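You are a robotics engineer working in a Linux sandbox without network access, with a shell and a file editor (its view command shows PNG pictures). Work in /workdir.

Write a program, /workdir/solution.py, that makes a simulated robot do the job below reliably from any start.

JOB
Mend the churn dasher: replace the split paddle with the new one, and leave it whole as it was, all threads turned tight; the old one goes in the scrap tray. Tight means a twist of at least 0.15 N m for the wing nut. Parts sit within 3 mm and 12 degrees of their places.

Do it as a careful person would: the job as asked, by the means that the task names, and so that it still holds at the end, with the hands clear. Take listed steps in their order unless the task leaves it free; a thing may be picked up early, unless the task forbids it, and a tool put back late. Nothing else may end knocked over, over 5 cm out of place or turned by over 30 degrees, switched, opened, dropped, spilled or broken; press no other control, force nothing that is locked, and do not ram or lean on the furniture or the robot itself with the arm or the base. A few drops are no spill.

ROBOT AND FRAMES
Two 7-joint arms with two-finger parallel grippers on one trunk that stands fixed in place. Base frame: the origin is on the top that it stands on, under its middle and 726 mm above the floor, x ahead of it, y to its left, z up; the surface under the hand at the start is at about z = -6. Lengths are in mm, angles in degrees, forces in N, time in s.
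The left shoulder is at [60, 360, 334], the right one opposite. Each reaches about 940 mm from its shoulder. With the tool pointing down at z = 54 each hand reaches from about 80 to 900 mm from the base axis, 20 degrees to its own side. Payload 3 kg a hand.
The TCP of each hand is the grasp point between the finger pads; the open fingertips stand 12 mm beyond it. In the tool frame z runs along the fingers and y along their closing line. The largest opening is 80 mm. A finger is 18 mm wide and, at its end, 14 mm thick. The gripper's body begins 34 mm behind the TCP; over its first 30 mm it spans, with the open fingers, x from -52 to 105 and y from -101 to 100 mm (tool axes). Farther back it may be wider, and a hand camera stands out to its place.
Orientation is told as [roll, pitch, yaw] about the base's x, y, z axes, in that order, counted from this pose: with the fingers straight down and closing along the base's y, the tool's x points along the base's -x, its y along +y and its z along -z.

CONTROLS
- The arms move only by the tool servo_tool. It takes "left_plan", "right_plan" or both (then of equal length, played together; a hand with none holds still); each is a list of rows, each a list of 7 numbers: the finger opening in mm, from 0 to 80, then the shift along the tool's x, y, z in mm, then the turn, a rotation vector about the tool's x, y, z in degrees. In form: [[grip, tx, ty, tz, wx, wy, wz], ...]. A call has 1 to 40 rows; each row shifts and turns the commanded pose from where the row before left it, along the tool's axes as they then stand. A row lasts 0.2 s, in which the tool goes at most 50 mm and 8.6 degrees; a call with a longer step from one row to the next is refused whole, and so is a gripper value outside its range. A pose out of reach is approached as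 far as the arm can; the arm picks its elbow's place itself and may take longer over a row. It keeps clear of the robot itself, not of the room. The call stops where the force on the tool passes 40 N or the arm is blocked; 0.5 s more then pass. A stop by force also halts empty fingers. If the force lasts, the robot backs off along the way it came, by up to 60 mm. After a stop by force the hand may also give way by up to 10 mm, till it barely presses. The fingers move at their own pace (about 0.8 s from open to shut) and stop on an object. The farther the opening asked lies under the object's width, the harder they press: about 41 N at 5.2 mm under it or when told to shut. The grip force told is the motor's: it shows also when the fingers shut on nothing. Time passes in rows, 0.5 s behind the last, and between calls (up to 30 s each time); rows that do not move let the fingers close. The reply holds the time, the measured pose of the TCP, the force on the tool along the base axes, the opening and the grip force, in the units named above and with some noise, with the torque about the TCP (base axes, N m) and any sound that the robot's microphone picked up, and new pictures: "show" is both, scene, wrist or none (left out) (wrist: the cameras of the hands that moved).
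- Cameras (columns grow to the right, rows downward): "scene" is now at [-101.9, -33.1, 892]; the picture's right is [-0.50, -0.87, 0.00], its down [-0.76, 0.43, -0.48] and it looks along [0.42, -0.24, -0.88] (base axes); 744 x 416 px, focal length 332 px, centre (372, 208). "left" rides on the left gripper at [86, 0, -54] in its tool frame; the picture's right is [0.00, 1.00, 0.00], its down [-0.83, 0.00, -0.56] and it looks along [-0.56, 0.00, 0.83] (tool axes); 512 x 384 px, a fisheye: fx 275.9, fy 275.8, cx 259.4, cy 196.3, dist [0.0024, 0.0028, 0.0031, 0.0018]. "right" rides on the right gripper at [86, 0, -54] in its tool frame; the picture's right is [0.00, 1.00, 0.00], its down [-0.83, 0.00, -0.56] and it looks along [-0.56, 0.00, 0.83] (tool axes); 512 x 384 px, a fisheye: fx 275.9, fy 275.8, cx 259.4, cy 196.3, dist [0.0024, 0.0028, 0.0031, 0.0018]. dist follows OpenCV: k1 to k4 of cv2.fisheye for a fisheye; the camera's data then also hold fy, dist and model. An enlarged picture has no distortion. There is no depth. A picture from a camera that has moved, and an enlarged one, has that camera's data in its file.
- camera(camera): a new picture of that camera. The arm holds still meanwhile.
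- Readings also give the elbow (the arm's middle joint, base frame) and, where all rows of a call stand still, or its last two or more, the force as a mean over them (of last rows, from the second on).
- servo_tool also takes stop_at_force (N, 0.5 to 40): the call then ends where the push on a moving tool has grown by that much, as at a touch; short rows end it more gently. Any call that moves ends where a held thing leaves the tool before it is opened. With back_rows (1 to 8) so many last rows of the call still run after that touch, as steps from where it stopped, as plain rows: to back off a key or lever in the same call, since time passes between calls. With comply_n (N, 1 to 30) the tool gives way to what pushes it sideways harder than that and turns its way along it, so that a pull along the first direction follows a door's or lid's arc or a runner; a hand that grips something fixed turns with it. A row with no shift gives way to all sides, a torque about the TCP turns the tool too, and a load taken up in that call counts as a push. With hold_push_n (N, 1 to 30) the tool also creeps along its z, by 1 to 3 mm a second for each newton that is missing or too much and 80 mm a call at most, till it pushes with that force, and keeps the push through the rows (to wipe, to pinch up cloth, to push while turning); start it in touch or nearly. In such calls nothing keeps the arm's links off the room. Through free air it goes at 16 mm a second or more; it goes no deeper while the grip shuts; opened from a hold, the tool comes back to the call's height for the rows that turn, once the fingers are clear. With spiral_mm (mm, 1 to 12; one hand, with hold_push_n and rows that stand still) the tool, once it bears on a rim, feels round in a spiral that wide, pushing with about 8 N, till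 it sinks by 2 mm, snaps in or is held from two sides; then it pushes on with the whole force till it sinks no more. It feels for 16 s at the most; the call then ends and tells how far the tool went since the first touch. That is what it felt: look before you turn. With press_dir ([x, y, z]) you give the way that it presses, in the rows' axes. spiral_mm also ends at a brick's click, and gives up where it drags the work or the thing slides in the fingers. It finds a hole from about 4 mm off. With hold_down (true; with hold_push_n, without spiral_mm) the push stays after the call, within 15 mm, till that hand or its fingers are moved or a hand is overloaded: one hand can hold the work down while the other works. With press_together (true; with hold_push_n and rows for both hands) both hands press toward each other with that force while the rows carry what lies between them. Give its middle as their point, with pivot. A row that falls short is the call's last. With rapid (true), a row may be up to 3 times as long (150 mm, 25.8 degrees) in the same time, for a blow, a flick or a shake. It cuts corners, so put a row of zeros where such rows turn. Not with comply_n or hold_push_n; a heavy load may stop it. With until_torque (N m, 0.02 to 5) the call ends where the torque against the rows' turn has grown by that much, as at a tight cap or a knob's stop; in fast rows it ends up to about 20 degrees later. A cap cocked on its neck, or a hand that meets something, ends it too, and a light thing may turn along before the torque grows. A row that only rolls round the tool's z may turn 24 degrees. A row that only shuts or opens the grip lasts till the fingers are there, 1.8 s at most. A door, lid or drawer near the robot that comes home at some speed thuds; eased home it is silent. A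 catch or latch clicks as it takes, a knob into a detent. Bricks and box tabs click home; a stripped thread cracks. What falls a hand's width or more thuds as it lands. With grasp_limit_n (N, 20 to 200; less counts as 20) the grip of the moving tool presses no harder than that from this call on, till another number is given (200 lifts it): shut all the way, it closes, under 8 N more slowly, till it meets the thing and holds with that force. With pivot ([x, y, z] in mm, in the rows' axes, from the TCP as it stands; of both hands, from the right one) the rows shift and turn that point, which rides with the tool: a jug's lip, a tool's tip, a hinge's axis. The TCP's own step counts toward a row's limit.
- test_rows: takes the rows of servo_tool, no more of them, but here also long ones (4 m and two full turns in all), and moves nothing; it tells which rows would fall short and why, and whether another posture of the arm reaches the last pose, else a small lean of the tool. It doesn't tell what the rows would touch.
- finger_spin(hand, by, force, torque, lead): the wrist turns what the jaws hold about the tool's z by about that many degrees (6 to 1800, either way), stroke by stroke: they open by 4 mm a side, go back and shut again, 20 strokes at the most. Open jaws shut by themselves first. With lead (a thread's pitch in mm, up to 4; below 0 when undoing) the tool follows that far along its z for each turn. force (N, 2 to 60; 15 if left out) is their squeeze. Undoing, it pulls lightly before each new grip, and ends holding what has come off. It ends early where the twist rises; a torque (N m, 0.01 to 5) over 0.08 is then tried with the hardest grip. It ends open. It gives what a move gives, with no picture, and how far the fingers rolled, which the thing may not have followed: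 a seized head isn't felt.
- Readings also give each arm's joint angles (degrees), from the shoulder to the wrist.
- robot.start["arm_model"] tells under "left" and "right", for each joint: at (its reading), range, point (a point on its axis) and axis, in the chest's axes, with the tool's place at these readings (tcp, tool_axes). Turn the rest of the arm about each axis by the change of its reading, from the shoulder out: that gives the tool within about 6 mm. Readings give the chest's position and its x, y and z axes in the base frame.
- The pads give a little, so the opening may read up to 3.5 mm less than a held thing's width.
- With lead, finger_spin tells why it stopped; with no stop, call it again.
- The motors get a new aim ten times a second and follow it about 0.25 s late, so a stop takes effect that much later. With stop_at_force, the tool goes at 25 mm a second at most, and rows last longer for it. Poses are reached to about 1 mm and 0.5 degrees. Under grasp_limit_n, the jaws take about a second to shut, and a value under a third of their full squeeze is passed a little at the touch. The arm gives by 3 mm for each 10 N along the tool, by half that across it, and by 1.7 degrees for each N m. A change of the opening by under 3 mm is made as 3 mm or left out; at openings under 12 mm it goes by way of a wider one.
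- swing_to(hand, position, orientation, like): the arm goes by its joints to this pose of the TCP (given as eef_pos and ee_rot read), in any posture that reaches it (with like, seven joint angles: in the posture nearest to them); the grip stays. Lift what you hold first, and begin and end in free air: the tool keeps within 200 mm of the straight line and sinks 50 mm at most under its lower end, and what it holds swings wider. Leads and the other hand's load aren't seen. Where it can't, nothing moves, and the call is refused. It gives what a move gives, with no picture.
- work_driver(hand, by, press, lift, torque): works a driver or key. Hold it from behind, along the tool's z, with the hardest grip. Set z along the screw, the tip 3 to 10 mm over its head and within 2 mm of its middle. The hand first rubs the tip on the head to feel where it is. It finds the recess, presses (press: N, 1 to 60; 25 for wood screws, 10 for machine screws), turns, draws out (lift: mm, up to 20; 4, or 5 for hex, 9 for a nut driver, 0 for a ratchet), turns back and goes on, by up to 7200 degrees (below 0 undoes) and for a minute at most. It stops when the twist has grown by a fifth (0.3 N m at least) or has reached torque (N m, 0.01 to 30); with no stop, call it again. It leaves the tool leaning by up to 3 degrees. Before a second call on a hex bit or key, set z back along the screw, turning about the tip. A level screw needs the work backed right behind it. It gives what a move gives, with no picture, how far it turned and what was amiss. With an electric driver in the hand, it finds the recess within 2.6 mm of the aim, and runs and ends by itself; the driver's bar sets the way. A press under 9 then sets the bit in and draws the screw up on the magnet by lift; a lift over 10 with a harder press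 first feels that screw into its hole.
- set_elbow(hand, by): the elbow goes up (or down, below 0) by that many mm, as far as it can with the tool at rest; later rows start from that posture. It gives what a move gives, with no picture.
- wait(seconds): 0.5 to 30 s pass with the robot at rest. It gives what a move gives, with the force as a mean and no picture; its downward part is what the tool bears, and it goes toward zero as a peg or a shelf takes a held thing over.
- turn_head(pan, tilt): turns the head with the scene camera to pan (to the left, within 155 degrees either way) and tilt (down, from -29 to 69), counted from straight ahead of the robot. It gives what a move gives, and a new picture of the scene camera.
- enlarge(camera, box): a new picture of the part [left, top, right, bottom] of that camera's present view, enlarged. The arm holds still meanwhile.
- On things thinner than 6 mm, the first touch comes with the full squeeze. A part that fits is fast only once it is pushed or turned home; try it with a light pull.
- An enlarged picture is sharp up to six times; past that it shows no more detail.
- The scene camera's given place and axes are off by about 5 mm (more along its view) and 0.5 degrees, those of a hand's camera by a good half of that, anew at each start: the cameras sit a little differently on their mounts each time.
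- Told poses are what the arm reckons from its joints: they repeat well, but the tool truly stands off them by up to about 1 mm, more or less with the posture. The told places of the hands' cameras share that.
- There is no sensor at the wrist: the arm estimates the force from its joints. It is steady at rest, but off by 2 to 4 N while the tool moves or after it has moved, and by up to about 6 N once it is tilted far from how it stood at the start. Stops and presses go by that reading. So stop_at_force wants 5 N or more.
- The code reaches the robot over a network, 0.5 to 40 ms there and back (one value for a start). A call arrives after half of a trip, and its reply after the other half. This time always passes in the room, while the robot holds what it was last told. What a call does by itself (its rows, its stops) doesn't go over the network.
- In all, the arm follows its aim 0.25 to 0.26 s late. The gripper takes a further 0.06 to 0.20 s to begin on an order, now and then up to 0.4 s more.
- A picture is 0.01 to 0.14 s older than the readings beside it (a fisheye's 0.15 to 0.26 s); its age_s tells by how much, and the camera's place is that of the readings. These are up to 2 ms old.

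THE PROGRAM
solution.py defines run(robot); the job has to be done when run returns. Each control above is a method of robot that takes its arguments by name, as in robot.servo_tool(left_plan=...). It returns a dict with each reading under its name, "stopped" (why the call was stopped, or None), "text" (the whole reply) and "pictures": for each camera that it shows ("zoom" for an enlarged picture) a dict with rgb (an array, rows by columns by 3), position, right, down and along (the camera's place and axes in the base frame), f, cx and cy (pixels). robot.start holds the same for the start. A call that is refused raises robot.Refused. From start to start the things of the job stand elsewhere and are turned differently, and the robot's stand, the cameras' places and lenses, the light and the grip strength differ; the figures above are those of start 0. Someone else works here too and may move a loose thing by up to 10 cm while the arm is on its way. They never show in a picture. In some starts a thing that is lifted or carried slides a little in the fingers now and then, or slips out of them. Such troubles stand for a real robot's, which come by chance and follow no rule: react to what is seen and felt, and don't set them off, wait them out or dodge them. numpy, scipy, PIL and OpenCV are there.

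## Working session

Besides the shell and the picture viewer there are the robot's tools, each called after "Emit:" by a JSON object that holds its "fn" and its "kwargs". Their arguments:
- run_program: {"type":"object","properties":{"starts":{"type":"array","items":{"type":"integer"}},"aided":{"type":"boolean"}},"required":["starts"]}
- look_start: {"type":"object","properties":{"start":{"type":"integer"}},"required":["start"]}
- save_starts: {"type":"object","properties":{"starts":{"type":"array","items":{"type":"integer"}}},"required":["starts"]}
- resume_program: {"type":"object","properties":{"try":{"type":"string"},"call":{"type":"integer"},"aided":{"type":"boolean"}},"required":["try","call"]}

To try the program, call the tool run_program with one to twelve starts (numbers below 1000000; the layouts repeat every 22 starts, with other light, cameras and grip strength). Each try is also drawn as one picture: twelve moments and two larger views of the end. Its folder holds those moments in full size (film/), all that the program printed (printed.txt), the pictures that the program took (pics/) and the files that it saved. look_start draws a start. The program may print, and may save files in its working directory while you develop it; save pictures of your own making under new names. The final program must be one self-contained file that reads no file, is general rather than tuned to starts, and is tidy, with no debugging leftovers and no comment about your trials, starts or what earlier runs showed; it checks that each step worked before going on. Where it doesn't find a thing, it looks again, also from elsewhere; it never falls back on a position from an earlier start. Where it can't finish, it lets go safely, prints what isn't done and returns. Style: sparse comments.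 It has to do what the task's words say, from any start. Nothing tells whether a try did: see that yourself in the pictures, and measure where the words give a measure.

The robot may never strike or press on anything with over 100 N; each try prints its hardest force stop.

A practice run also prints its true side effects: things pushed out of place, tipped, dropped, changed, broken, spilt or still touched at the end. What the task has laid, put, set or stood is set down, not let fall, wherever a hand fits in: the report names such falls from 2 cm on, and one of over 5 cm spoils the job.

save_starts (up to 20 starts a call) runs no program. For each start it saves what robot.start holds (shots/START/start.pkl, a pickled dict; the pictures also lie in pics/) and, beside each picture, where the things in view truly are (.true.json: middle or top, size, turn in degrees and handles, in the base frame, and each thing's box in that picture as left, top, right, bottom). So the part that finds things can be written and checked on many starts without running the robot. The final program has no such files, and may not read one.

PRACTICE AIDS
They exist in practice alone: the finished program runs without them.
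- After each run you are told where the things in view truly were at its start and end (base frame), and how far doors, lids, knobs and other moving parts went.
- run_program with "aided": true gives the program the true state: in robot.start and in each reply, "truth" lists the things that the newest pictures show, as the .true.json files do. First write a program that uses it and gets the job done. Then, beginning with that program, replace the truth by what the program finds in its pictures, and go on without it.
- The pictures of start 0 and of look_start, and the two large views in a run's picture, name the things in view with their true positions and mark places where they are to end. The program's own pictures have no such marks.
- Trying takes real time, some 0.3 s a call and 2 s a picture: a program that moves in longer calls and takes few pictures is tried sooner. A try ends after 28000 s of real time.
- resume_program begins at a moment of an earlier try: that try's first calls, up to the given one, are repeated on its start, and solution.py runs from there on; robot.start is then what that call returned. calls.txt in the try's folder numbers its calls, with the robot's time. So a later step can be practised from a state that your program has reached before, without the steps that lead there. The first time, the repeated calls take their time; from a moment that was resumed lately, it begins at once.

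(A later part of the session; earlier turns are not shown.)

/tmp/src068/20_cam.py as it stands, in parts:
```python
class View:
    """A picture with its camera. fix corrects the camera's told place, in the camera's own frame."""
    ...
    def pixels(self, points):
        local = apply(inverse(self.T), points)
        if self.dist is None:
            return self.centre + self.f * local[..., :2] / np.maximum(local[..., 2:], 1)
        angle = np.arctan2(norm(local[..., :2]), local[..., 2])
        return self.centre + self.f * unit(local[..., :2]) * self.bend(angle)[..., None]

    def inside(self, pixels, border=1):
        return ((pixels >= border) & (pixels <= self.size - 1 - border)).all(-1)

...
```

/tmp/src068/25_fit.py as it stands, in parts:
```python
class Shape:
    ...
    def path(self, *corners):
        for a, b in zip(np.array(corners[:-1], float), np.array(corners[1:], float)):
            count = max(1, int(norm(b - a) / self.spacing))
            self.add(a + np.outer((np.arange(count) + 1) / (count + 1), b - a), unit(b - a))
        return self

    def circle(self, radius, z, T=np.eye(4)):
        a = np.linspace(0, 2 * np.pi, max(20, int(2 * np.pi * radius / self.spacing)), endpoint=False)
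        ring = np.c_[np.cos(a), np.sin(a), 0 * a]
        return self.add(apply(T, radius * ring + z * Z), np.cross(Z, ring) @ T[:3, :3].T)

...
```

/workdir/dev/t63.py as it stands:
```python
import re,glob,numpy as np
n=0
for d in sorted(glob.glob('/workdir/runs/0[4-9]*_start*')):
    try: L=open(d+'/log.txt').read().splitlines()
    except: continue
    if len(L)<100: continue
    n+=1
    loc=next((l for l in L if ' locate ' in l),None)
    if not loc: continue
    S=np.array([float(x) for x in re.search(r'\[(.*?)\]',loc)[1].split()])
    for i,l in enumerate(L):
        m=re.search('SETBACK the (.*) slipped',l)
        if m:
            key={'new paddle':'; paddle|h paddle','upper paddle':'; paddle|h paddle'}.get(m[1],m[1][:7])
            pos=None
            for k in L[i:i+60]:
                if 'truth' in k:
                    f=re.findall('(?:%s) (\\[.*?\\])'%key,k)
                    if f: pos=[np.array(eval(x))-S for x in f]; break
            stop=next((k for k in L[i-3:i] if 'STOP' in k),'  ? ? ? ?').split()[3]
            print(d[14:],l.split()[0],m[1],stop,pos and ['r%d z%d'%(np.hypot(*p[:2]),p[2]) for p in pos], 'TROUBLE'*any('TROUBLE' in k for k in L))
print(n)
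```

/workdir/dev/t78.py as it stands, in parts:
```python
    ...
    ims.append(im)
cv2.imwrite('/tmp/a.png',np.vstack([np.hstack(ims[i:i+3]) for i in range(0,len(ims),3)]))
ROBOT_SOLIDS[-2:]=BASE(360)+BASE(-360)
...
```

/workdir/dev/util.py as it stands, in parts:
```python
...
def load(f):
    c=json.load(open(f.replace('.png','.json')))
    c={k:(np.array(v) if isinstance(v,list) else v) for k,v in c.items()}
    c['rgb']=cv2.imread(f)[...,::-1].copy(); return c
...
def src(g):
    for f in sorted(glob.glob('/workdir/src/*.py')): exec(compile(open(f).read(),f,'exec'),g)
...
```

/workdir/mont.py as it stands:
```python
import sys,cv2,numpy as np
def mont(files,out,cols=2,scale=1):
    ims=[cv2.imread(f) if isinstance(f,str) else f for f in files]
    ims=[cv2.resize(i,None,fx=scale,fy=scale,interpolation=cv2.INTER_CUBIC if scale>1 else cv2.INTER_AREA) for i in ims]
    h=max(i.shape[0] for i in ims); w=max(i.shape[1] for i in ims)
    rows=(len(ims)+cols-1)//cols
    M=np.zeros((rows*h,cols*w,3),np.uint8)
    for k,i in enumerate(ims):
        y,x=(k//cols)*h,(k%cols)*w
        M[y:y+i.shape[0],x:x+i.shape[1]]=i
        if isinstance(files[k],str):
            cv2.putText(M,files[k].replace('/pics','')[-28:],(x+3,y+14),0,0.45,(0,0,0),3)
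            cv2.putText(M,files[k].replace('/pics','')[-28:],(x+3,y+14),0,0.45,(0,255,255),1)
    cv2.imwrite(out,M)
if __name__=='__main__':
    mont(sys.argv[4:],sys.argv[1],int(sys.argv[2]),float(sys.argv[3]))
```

View /workdir/runs/081_start2014/film.png

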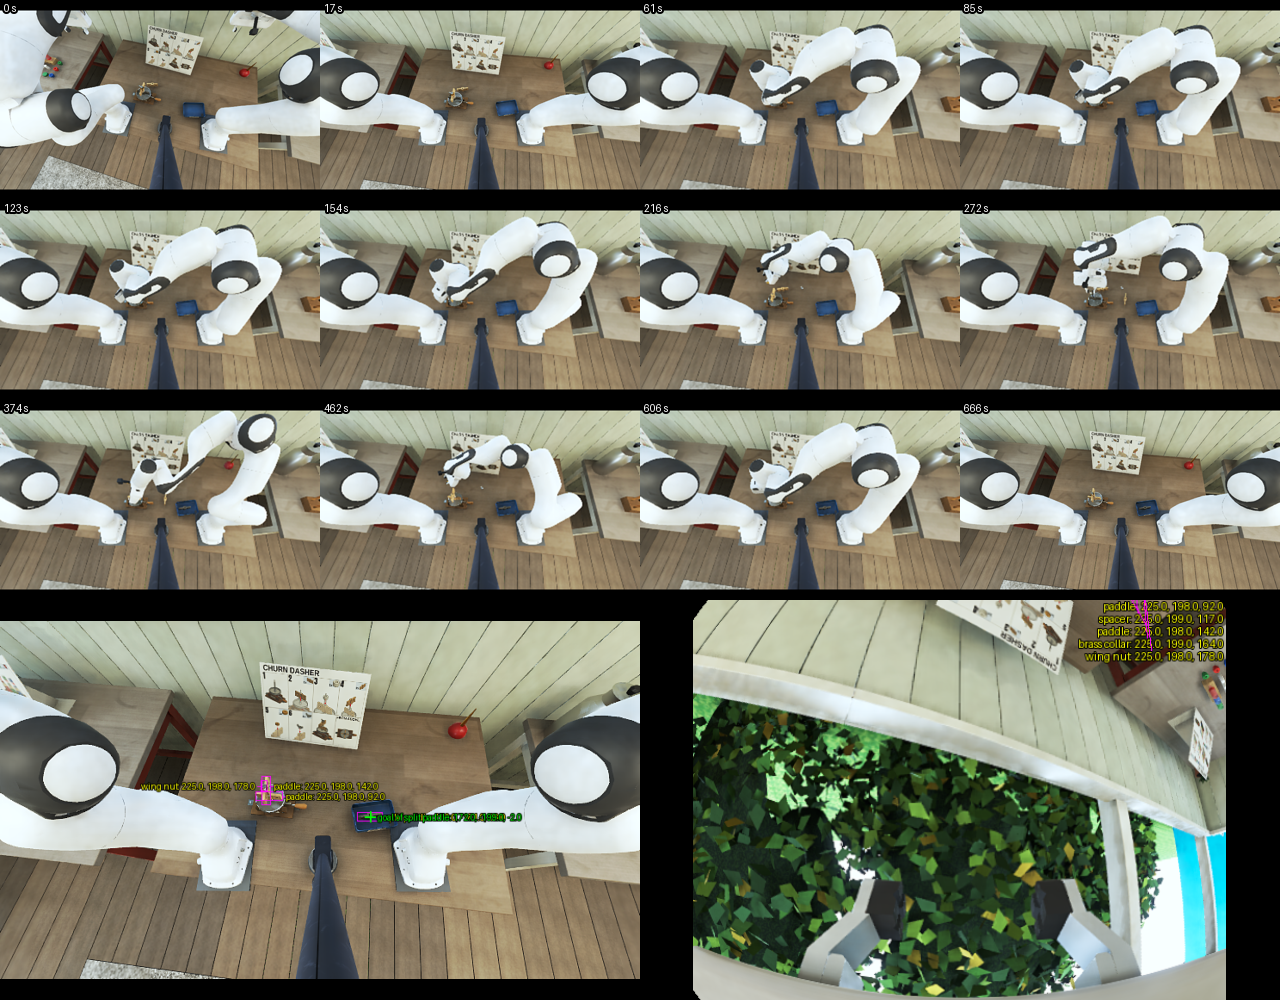

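Emit:
{"fn": "run_program", "kwargs": {"starts": [31417,52718,77003,104729,215443,330017,448811,512309,640223,733331,860461,999331]}}

```text
start 31417: the program ran to its end; ended at 758 s after 518 calls; force stops 0; side effects: none; picture: runs/082_start31417/film.png
truly, at the start (base frame, mm): paddle middle [47.0, 131.0, 16.0], turned -125.0 degrees; spacer middle [328.0, 351.0, 121.0], turned -128.0 degrees; paddle middle [328.0, 351.0, 146.0], turned -38.0 degrees; brass collar middle [328.0, 351.0, 168.0], turned -128.0 degrees; wing nut middle [328.0, 351.0, 182.0], turned -128.0 degrees; split paddle middle [328.0, 351.0, 96.0], turned -128.0 degrees; dash scrap top [63.0, -138.0, 2.0], turned -122.0 degrees; leaflet middle [479.0, 60.0, 131.0], turned -108.0 degrees
truly, at the end (base frame, mm): paddle middle [329.0, 351.0, 96.0], turned 52.0 degrees; spacer middle [328.0, 351.0, 121.0], turned -101.0 degrees; paddle middle [328.0, 351.0, 146.0], turned 146.0 degrees; brass collar middle [329.0, 351.0, 168.0], turned -31.0 degrees; wing nut middle [328.0, 351.0, 182.0], turned 179.0 degrees; split paddle middle [54.0, -153.0, 20.0], turned -160.0 degrees; dash scrap top [64.0, -138.0, 2.0], turned -122.0 degrees
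Trying again: the upper paddle slipped out of the fingers.
Trying again: the new paddle slipped out of the fingers.
Trying again: the upper paddle is not where it was.
The dasher is mended and the split paddle is in the scrap tray.

start 52718: the program ran to its end; ended at 726 s after 471 calls; force stops 0; side effects: none; picture: runs/082_start52718/film.png
truly, at the start (base frame, mm): paddle middle [203.0, -280.0, 14.0], turned -110.0 degrees; spacer middle [97.0, -97.0, 119.0], turned -45.0 degrees; paddle middle [97.0, -97.0, 144.0], turned 45.0 degrees; wing nut middle [97.0, -97.0, 180.0], turned -45.0 degrees; split paddle middle [97.0, -97.0, 94.0], turned -45.0 degrees; dash scrap top [442.0, -383.0, 0.0], turned -28.0 degrees; leaflet middle [429.0, -21.0, 129.0], turned -31.0 degrees; scrap tray middle [442.0, -383.0, 14.0], turned -28.0 degrees
truly, at the end (base frame, mm): paddle middle [97.0, -97.0, 94.0], turned 133.0 degrees; spacer middle [98.0, -97.0, 119.0], turned -19.0 degrees; paddle middle [97.0, -97.0, 144.0], turned 42.0 degrees; brass collar middle [98.0, -97.0, 166.0], turned -24.0 degrees; wing nut middle [97.0, -97.0, 180.0], turned 82.0 degrees; split paddle middle [442.0, -383.0, 18.0], turned 152.0 degrees; dash scrap top [442.0, -383.0, 0.0], turned -28.0 degrees
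The dasher is mended and the split paddle is in the scrap tray.

start 77003: the program ran to its end; ended at 673 s after 460 calls; force stops 0; side effects: none; picture: runs/082_start77003/film.png
truly, at the start (base frame, mm): paddle middle [265.0, -57.0, 14.0], turned 109.0 degrees; spacer middle [124.0, -107.0, 119.0], turned -41.0 degrees; paddle middle [124.0, -107.0, 144.0], turned 49.0 degrees; brass collar middle [124.0, -107.0, 166.0], turned -41.0 degrees; wing nut middle [124.0, -107.0, 180.0], turned -41.0 degrees; split paddle middle [124.0, -107.0, 94.0], turned -41.0 degrees; dash scrap top [543.0, -389.0, 0.0], turned -32.0 degrees; leaflet middle [569.0, -18.0, 129.0], turned -53.0 degrees
truly, at the end (base frame, mm): paddle middle [124.0, -107.0, 94.0], turned 139.0 degrees; spacer middle [124.0, -107.0, 119.0], turned -40.0 degrees; paddle middle [124.0, -107.0, 144.0], turned 52.0 degrees; brass collar middle [124.0, -107.0, 166.0], turned -12.0 degrees; wing nut middle [124.0, -107.0, 180.0], turned 131.0 degrees; split paddle middle [528.0, -379.0, 18.0], turned 148.0 degrees; dash scrap top [543.0, -389.0, 0.0], turned -32.0 degrees
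Trying again: the split paddle slipped out of the fingers.
Trying again: the left arm has no room to go on from here.
The dasher is mended and the split paddle is in the scrap tray.

start 104729: the program ran to its end; ended at 677 s after 454 calls; force stops 0; side effects: none; picture: runs/082_start104729/film.png
truly, at the start (base frame, mm): paddle middle [173.0, 37.0, 11.0], turned 43.0 degrees; spacer middle [287.0, 274.0, 116.0], turned -97.0 degrees; paddle middle [287.0, 274.0, 141.0], turned -7.0 degrees; brass collar middle [287.0, 274.0, 163.0], turned -97.0 degrees; wing nut middle [287.0, 274.0, 177.0], turned -97.0 degrees; split paddle middle [287.0, 274.0, 91.0], turned -97.0 degrees; dash scrap top [116.0, -168.0, -3.0], turned -113.0 degrees; leaflet middle [560.0, -64.0, 125.0], turned -107.0 degrees
truly, at the end (base frame, mm): paddle middle [287.0, 274.0, 91.0], turned -97.0 degrees; spacer middle [288.0, 274.0, 116.0], turned -103.0 degrees; paddle middle [287.0, 274.0, 141.0], turned -3.0 degrees; brass collar middle [288.0, 274.0, 163.0], turned 108.0 degrees; wing nut middle [287.0, 274.0, 177.0], turned -165.0 degrees; split paddle middle [115.0, -168.0, 15.0], turned 67.0 degrees; dash scrap top [116.0, -168.0, -3.0], turned -113.0 degrees
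Trying again: the upper paddle is not where it was.
The dasher is mended and the split paddle is in the scrap tray.

start 215443: the program ran to its end; ended at 732 s after 463 calls; force stops 0; side effects: none; picture: runs/082_start215443/film.png
truly, at the start (base frame, mm): paddle middle [84.0, -81.0, 13.0], turned 107.0 degrees; spacer middle [267.0, 168.0, 118.0], turned -93.0 degrees; paddle middle [267.0, 168.0, 143.0], turned -3.0 degrees; brass collar middle [267.0, 168.0, 165.0], turned -93.0 degrees; wing nut middle [267.0, 168.0, 179.0], turned -93.0 degrees; split paddle middle [267.0, 168.0, 93.0], turned -93.0 degrees; dash scrap top [260.0, -420.0, -1.0], turned -128.0 degrees; leaflet middle [597.0, 29.0, 128.0], turned -96.0 degrees
truly, at the end (base frame, mm): paddle middle [267.0, 168.0, 93.0], turned 87.0 degrees; spacer middle [267.0, 168.0, 118.0], turned -97.0 degrees; paddle middle [267.0, 168.0, 143.0], turned -4.0 degrees; brass collar middle [267.0, 168.0, 165.0], turned -107.0 degrees; wing nut middle [267.0, 168.0, 179.0], turned 116.0 degrees; split paddle middle [270.0, -406.0, 17.0], turned 55.0 degrees; dash scrap top [260.0, -420.0, -1.0], turned -128.0 degrees
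Trying again: the split paddle slipped out of the fingers.
The dasher is mended and the split paddle is in the scrap tray.

start 330017: the program ran to its end; ended at 770 s after 476 calls; force stops 0; side effects: none; picture: runs/082_start330017/film.png
truly, at the start (base frame, mm): paddle middle [285.0, -162.0, 14.0], turned 124.0 degrees; spacer middle [124.0, -99.0, 119.0], turned -39.0 degrees; paddle middle [124.0, -99.0, 144.0], turned 51.0 degrees; brass collar middle [124.0, -99.0, 166.0], turned -39.0 degrees; wing nut middle [124.0, -99.0, 180.0], turned -39.0 degrees; split paddle middle [124.0, -99.0, 94.0], turned -39.0 degrees; dash scrap top [547.0, -372.0, 0.0], turned -53.0 degrees; leaflet middle [552.0, 10.0, 128.0], turned -39.0 degrees
truly, at the end (base frame, mm): paddle middle [124.0, -99.0, 94.0], turned 141.0 degrees; paddle middle [124.0, -99.0, 144.0], turned 55.0 degrees; brass collar middle [124.0, -99.0, 166.0], turned -110.0 degrees; wing nut middle [140.0, 74.0, 6.0], turned 58.0 degrees; split paddle middle [547.0, -372.0, 18.0], turned 126.0 degrees; dash scrap top [547.0, -372.0, 0.0], turned -53.0 degrees
Trying again: the wing nut slipped out of the fingers.
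Trying again: the left arm has no room to go on from here.
Trying again: no hand can bring the wing nut to its place.
Trying again: the wing nut slipped out of the fingers.
Trying again: the right arm has no room to go on from here.
Trying again: no hand can bring the wing nut to its place.
Trying again: no hand can bring the wing nut to its place.
Trying again: no hand can bring the wing nut to its place.
Trying again: no hand can bring the wing nut to its place.
Trying again: no hand can bring the wing nut to its place.
Trying again: no hand can bring the wing nut to its place.
Trying again: no hand can bring the wing nut to its place.
Trying again: no hand can bring the wing nut to its place.
Trying again: no hand can bring the wing nut to its place.
Trying again: no hand can bring the wing nut to its place.
Trying again: no hand can bring the wing nut to its place.
Trying again: no hand can bring the wing nut to its place.
Trying again: no hand can bring the wing nut to its place.
Trying again: no hand can bring the wing nut to its place.
Trying again: no hand can bring the wing nut to its place.
Trying again: no hand can bring the wing nut to its place.
Trying again: no hand can bring the wing nut to its place.
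Trying again: no hand can bring the wing nut to its place.
Trying again: no hand can bring the wing nut to its place.
Trying again: no hand can bring the wing nut to its place.
Stopped: no hand can bring the wing nut to its place. Not done: fit the wing nut, tighten the wing nut, check the dasher.

start 448811: the program ran to its end; ended at 679 s after 458 calls; force stops 0; side effects: none; picture: runs/082_start448811/film.png
truly, at the start (base frame, mm): paddle middle [91.0, 45.0, 16.0], turned -80.0 degrees; spacer middle [216.0, 132.0, 121.0], turned -88.0 degrees; paddle middle [216.0, 132.0, 145.0], turned 2.0 degrees; brass collar middle [216.0, 132.0, 167.0], turned -88.0 degrees; wing nut middle [216.0, 132.0, 181.0], turned -88.0 degrees; split paddle middle [216.0, 132.0, 96.0], turned -88.0 degrees; dash scrap top [369.0, -310.0, 2.0], turned -97.0 degrees; leaflet middle [602.0, -92.0, 130.0], turned -92.0 degrees
truly, at the end (base frame, mm): paddle middle [216.0, 132.0, 96.0], turned -89.0 degrees; spacer middle [216.0, 133.0, 121.0], turned -68.0 degrees; paddle middle [216.0, 132.0, 146.0], turned 1.0 degrees; brass collar middle [216.0, 133.0, 167.0], turned -88.0 degrees; wing nut middle [216.0, 132.0, 181.0], turned 117.0 degrees; split paddle middle [369.0, -311.0, 20.0], turned -96.0 degrees; dash scrap top [369.0, -310.0, 2.0], turned -97.0 degrees
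Trying again: the right arm has no room to go on from here.
The dasher is mended and the split paddle is in the scrap tray.

start 512309: the program ran to its end; ended at 1115 s after 662 calls; force stops 0; side effects: none; picture: runs/082_start512309/film.png
truly, at the start (base frame, mm): paddle middle [285.0, -162.0, 13.0], turned 124.0 degrees; spacer middle [124.0, -99.0, 118.0], turned -39.0 degrees; paddle middle [124.0, -99.0, 143.0], turned 51.0 degrees; brass collar middle [124.0, -99.0, 165.0], turned -39.0 degrees; wing nut middle [124.0, -99.0, 179.0], turned -39.0 degrees; split paddle middle [124.0, -99.0, 93.0], turned -39.0 degrees; dash scrap top [547.0, -372.0, -1.0], turned -53.0 degrees; leaflet middle [552.0, 10.0, 128.0], turned -39.0 degrees
truly, at the end (base frame, mm): paddle middle [125.0, -99.0, 93.0], turned 141.0 degrees; wing nut middle [133.0, -267.0, 3.0], turned -57.0 degrees; split paddle middle [547.0, -373.0, 17.0], turned 127.0 degrees; dash scrap top [547.0, -372.0, -1.0], turned -53.0 degrees
Trying again: the upper paddle slipped out of the fingers.
Trying again: the upper paddle slipped out of the fingers.
Trying again: the wing nut slipped out of the fingers.
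Stopped: the wing nut is nowhere to be seen. Not done: fit the wing nut, tighten the wing nut, check the dasher.

start 640223: the program ran to its end; ended at 740 s after 479 calls; force stops 0; side effects: none; picture: runs/082_start640223/film.png
truly, at the start (base frame, mm): paddle middle [47.0, 131.0, 12.0], turned -125.0 degrees; spacer middle [328.0, 351.0, 117.0], turned -128.0 degrees; paddle middle [328.0, 351.0, 142.0], turned -38.0 degrees; brass collar middle [328.0, 351.0, 164.0], turned -128.0 degrees; wing nut middle [328.0, 351.0, 178.0], turned -128.0 degrees; split paddle middle [328.0, 351.0, 92.0], turned -128.0 degrees; dash scrap top [63.0, -138.0, -2.0], turned -122.0 degrees; leaflet middle [479.0, 60.0, 127.0], turned -108.0 degrees
truly, at the end (base frame, mm): paddle middle [328.0, 351.0, 92.0], turned -130.0 degrees; spacer middle [328.0, 352.0, 117.0], turned 161.0 degrees; paddle middle [328.0, 352.0, 142.0], turned -42.0 degrees; brass collar middle [328.0, 352.0, 164.0], turned -97.0 degrees; wing nut middle [328.0, 351.0, 178.0], turned 81.0 degrees; split paddle middle [53.0, -152.0, 16.0], turned -157.0 degrees; dash scrap top [65.0, -138.0, -2.0], turned -122.0 degrees
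Trying again: the brass collar slipped out of the fingers.
Trying again: the left arm has no room to go on from here.
Trying again: the new paddle slipped out of the fingers.
The dasher is mended and the split paddle is in the scrap tray.

start 733331: the program ran to its end; ended at 650 s after 436 calls; force stops 0; side effects: none; picture: runs/082_start733331/film.png
truly, at the start (base frame, mm): paddle middle [182.0, -57.0, 16.0], turned -147.0 degrees; spacer middle [242.0, 121.0, 120.0], turned -94.0 degrees; paddle middle [242.0, 121.0, 145.0], turned -4.0 degrees; brass collar middle [242.0, 121.0, 167.0], turned -94.0 degrees; wing nut middle [242.0, 121.0, 181.0], turned -94.0 degrees; split paddle middle [242.0, 121.0, 95.0], turned -94.0 degrees; dash scrap top [300.0, -348.0, 2.0], turned -110.0 degrees; leaflet middle [538.0, -223.0, 130.0], turned -102.0 degrees
truly, at the end (base frame, mm): paddle middle [242.0, 121.0, 96.0], turned -96.0 degrees; spacer middle [242.0, 121.0, 121.0], turned -128.0 degrees; paddle middle [242.0, 121.0, 145.0], turned -6.0 degrees; brass collar middle [242.0, 121.0, 167.0], turned -93.0 degrees; wing nut middle [242.0, 121.0, 181.0], turned 104.0 degrees; split paddle middle [305.0, -331.0, 20.0], turned -107.0 degrees; dash scrap top [300.0, -348.0, 2.0], turned -110.0 degrees
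The dasher is mended and the split paddle is in the scrap tray.

start 860461: the program ran to its end; ended at 735 s after 460 calls; force stops 0; side effects: none; picture: runs/082_start860461/film.png
truly, at the start (base frame, mm): paddle middle [84.0, -81.0, 15.0], turned 107.0 degrees; spacer middle [267.0, 168.0, 120.0], turned -93.0 degrees; paddle middle [267.0, 168.0, 144.0], turned -3.0 degrees; brass collar middle [267.0, 168.0, 166.0], turned -93.0 degrees; wing nut middle [267.0, 168.0, 180.0], turned -93.0 degrees; split paddle middle [267.0, 168.0, 95.0], turned -93.0 degrees; dash scrap top [259.0, -421.0, 1.0], turned -128.0 degrees; leaflet middle [597.0, 28.0, 129.0], turned -96.0 degrees
truly, at the end (base frame, mm): paddle middle [267.0, 168.0, 95.0], turned 86.0 degrees; spacer middle [267.0, 167.0, 120.0], turned -96.0 degrees; paddle middle [267.0, 168.0, 145.0], turned -2.0 degrees; brass collar middle [267.0, 168.0, 166.0], turned -128.0 degrees; wing nut middle [267.0, 168.0, 180.0], turned 138.0 degrees; split paddle middle [270.0, -405.0, 19.0], turned -161.0 degrees; dash scrap top [259.0, -421.0, 1.0], turned -128.0 degrees
The dasher is mended and the split paddle is in the scrap tray.

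start 999331: the program ran to its end; ended at 644 s after 439 calls; force stops 0; side effects: none; picture: runs/082_start999331/film.png
truly, at the start (base frame, mm): paddle middle [265.0, -57.0, 15.0], turned 109.0 degrees; spacer middle [124.0, -107.0, 120.0], turned -41.0 degrees; paddle middle [124.0, -107.0, 145.0], turned 49.0 degrees; brass collar middle [124.0, -107.0, 167.0], turned -41.0 degrees; wing nut middle [124.0, -107.0, 181.0], turned -41.0 degrees; split paddle middle [124.0, -107.0, 95.0], turned -41.0 degrees; dash scrap top [543.0, -389.0, 1.0], turned -32.0 degrees; leaflet middle [569.0, -18.0, 130.0], turned -53.0 degrees
truly, at the end (base frame, mm): paddle middle [124.0, -107.0, 95.0], turned 139.0 degrees; paddle middle [124.0, -107.0, 145.0], turned 53.0 degrees; brass collar middle [125.0, -107.0, 167.0], turned -36.0 degrees; wing nut middle [124.0, -107.0, 181.0], turned -166.0 degrees; split paddle middle [528.0, -380.0, 19.0], turned 148.0 degrees; dash scrap top [543.0, -389.0, 1.0], turned -32.0 degrees
Trying again: the left arm has no room to go on from here.
The dasher is mended and the split paddle is in the scrap tray.
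```

```bash
cd /workdir && tail -150 runs/082_start330017/calls.txt | awk '{printf "%s:%s:%s ", $1,$2,substr($4,1,4)}'; echo; cd dev; cat > t79.py <<'E'
from util import *
run=sys.argv[1]; a,b,st=map(int,sys.argv[2:5])
P=sorted(glob.glob('../runs/%s/pics/*.png'%run),key=lambda p:int(os.path.basename(p).split('_')[0]))
P=P[a:b or None:st]
ims=[]
for p in P:
    im=cv2.resize(cv2.imread(p),(260,220)); cv2.putText(im,os.path.basename(p)[:-4],(3,14),0,.5,(0,255,255),1); ims.append(im)
while len(ims)%6: ims.append(0*ims[0])
cv2.imwrite('/tmp/a.png',np.vstack([np.hstack(ims[i:i+6]) for i in range(0,len(ims),6)]))
E
python3 t79.py 082_start330017 -24 0 1
```

```text
327:496.1:enla 328:498.4:serv 329:499.4:wait 330:499.4:enla 331:500.2:serv 332:501.7:serv 333:503.1:serv 334:504.2:serv 335:507.5:serv 336:509.5:swin 337:510.5:wait 338:510.6:enla 339:511.7:wait 340:511.7:enla 341:512.8:serv 342:513.5:serv 343:514.2:serv 344:515.0:serv 345:517.3:serv 346:518.0:serv 347:519.9:serv 348:520.8:serv 349:522.9:serv 350:524.0:wait 351:524.0:enla 352:530.1:swin 353:531.5:swin 354:532.4:serv 355:533.4:wait 356:533.4:enla 357:534.2:serv 358:536.9:wait 359:536.9:came 360:538.4:wait 361:538.4:enla 362:543.6:swin 363:545.5:swin 364:547.9:swin 365:550.7:swin 366:552.6:swin 367:553.7:wait 368:553.7:came 369:555.2:wait 370:555.2:enla 371:559.1:wait 372:559.1:enla 373:562.6:wait 374:562.6:enla 375:566.2:wait 376:566.2:enla 377:569.8:wait 378:569.8:enla 379:579.1:swin 380:580.3:serv 381:581.4:wait 382:581.4:enla 383:583.9:serv 384:584.9:wait 385:585.0:enla 386:585.8:serv 387:587.3:serv 388:588.9:serv 389:590.0:serv 390:593.3:serv 391:594.5:swin 392:595.5:wait 393:595.5:enla 394:596.4:serv 395:598.7:serv 396:602.2:serv 397:603.4:serv 398:606.9:serv 399:607.9:wait 400:608.0:came 401:609.4:wait 402:609.5:enla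 403:613.5:wait 404:613.5:enla 405:617.2:wait 406:617.2:enla 407:621.1:wait 408:621.2:enla 409:624.9:wait 410:625.0:enla 411:628.9:swin 412:629.9:wait 413:629.9:came 414:631.4:wait 415:631.4:enla 416:640.4:swin 417:642.9:swin 418:644.8:swin 419:647.2:swin 420:648.8:swin 421:650.4:swin 422:651.2:swin 423:652.2:serv 424:653.2:wait 425:653.2:enla 426:655.7:serv 427:656.7:wait 428:656.7:enla 429:657.5:serv 430:659.1:serv 431:660.4:serv 432:661.7:serv 433:665.3:serv 434:666.9:swin 435:667.9:wait 436:667.9:came 437:669.4:wait 438:669.5:enla 439:674.4:swin 440:676.0:swin 441:678.3:swin 442:680.0:swin 443:682.7:swin 444:684.6:swin 445:685.6:wait 446:685.6:came 447:687.1:wait 448:687.1:enla 449:691.0:wait 450:691.0:enla 451:694.7:wait 452:694.8:enla 453:698.5:wait 454:698.5:enla 455:702.1:wait 456:702.2:enla 457:712.0:swin 458:712.7:serv 459:713.8:wait 460:713.8:enla 461:716.3:serv 462:717.3:wait 463:717.4:enla 464:718.2:serv 465:719.7:serv 466:721.5:serv 467:723.0:serv 468:726.1:serv 469:727.3:swin 470:728.4:wait 471:728.4:enla 472:762.0:serv 473:763.2:serv 474:766.3:serv 475:768.5:swin 476:770.5:swin 
```

View /tmp/a.png

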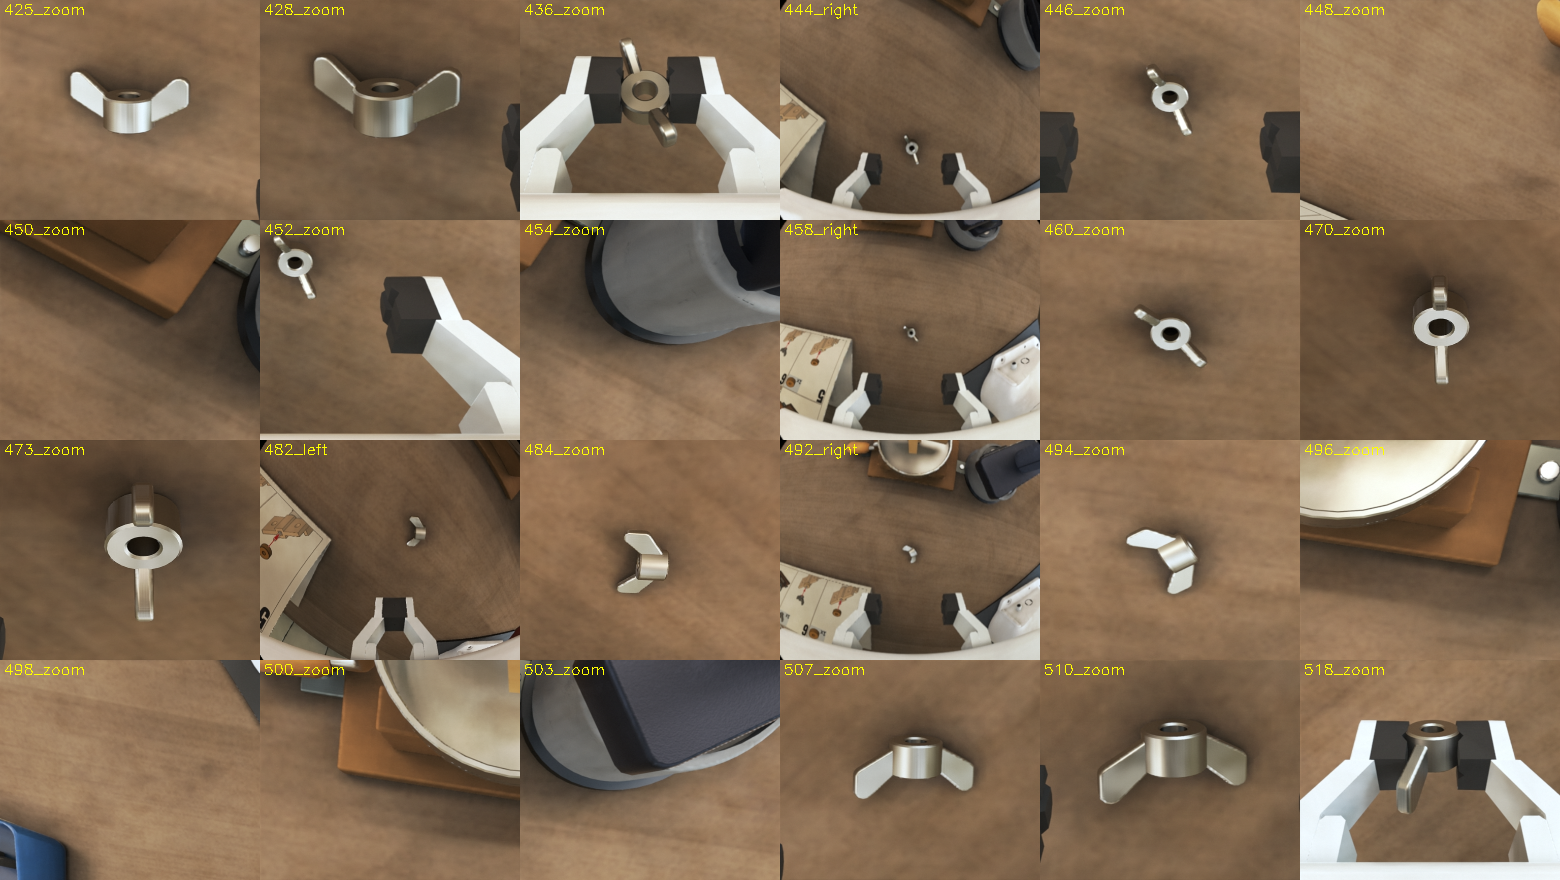

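```bash
cd /workdir/dev; cat > t80.py <<'E'
from util import *
src(globals())
run='082_start512309'; c=np.array([133,-267,3.])
P=sorted([p for p in glob.glob('../runs/%s/pics/*.png'%run) if 'zoom' not in p],key=lambda p:int(os.path.basename(p).split('_')[0]))[-22:]
ims=[]
for p in P:
    v=View(load(p)); u=v.pixels(c)
    if not v.inside(u,10): continue
    o=np.clip(u.astype(int)-45,0,v.size-90)
    im=cv2.resize(cv2.imread(p)[o[1]:o[1]+90,o[0]:o[0]+90],(270,270),interpolation=cv2.INTER_CUBIC)
    cv2.circle(im,tuple(((u-o)*3).astype(int)),70,(0,0,255),1)
    cv2.putText(im,os.path.basename(p)[:-4],(3,14),0,.5,(0,255,255),1); ims.append(im)
ims=ims[:10]
while len(ims)%5: ims.append(0*ims[0])
cv2.imwrite('/tmp/a.png',np.vstack([np.hstack(ims[i:i+5]) for i in range(0,len(ims),5)]))
E
python3 t80.py; python3 t63.py 2>&1 | tail -40 | cut -c1-150
```

```text
041_start14 488.6 upper paddle swing_to ['r0 z97', 'r185 z9'] 
041_start16 438.5 upper paddle swing_to ['r1 z98', 'r183 z10'] 
048_start110 250.1 brass collar servo_tool ['r164 z3'] 
048_start120 209.9 brass collar swing_to ['r281 z3'] 
052_start160 376.6 spacer servo_tool ['r498 z7'] 
052_start28 425.9 upper paddle swing_to ['r0 z97', 'r184 z9'] 
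052_start28 453.5 upper paddle servo_tool ['r0 z97', 'r212 z9'] 
057_start129 316.2 split paddle servo_tool ['r1 z98'] 
057_start129 540.4 brass collar servo_tool ['r234 z4'] 
057_start140 1301.5 new paddle swing_to None TROUBLE
057_start162 588.4 new paddle swing_to ['r1186 z29', 'r380 z17'] TROUBLE
059_start28 310.2 split paddle servo_tool ['r0 z98'] 
059_start28 448.4 upper paddle servo_tool ['r1 z98', 'r145 z18'] 
059_start8 188.2 brass collar swing_to ['r0 z170'] 
068_start1008 782.5 wing nut servo_tool ['r128 z9'] 
068_start1040 239.4 upper paddle swing_to ['r211 z18', 'r522 z18'] 
068_start1040 315.5 split paddle servo_tool ['r0 z98'] 
071_start1016 252.8 upper paddle servo_tool ['r150 z18', 'r0 z148'] 
071_start1016 540.3 wing nut servo_tool ['r213 z10'] 
071_start1018 514.9 wing nut swing_to ['r26 z72'] TROUBLE
071_start1021 182.2 wing nut swing_to ['r217 z8'] 
073_start1025 429.7 upper paddle servo_tool ['r0 z98', 'r304 z18'] 
073_start1027 260.2 upper paddle swing_to ['r158 z17', 'r97 z23'] TROUBLE
073_start1033 528.8 brass collar servo_tool ['r314 z3'] 
079_start10 76.8 new paddle swing_to ['r197 z9', 'r0 z146'] 
079_start10 411.4 new paddle servo_tool ['r102 z11', 'r0 z146'] 
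079_start1027 310.9 new paddle swing_to ['r110 z10', 'r0 z147'] 
113
```

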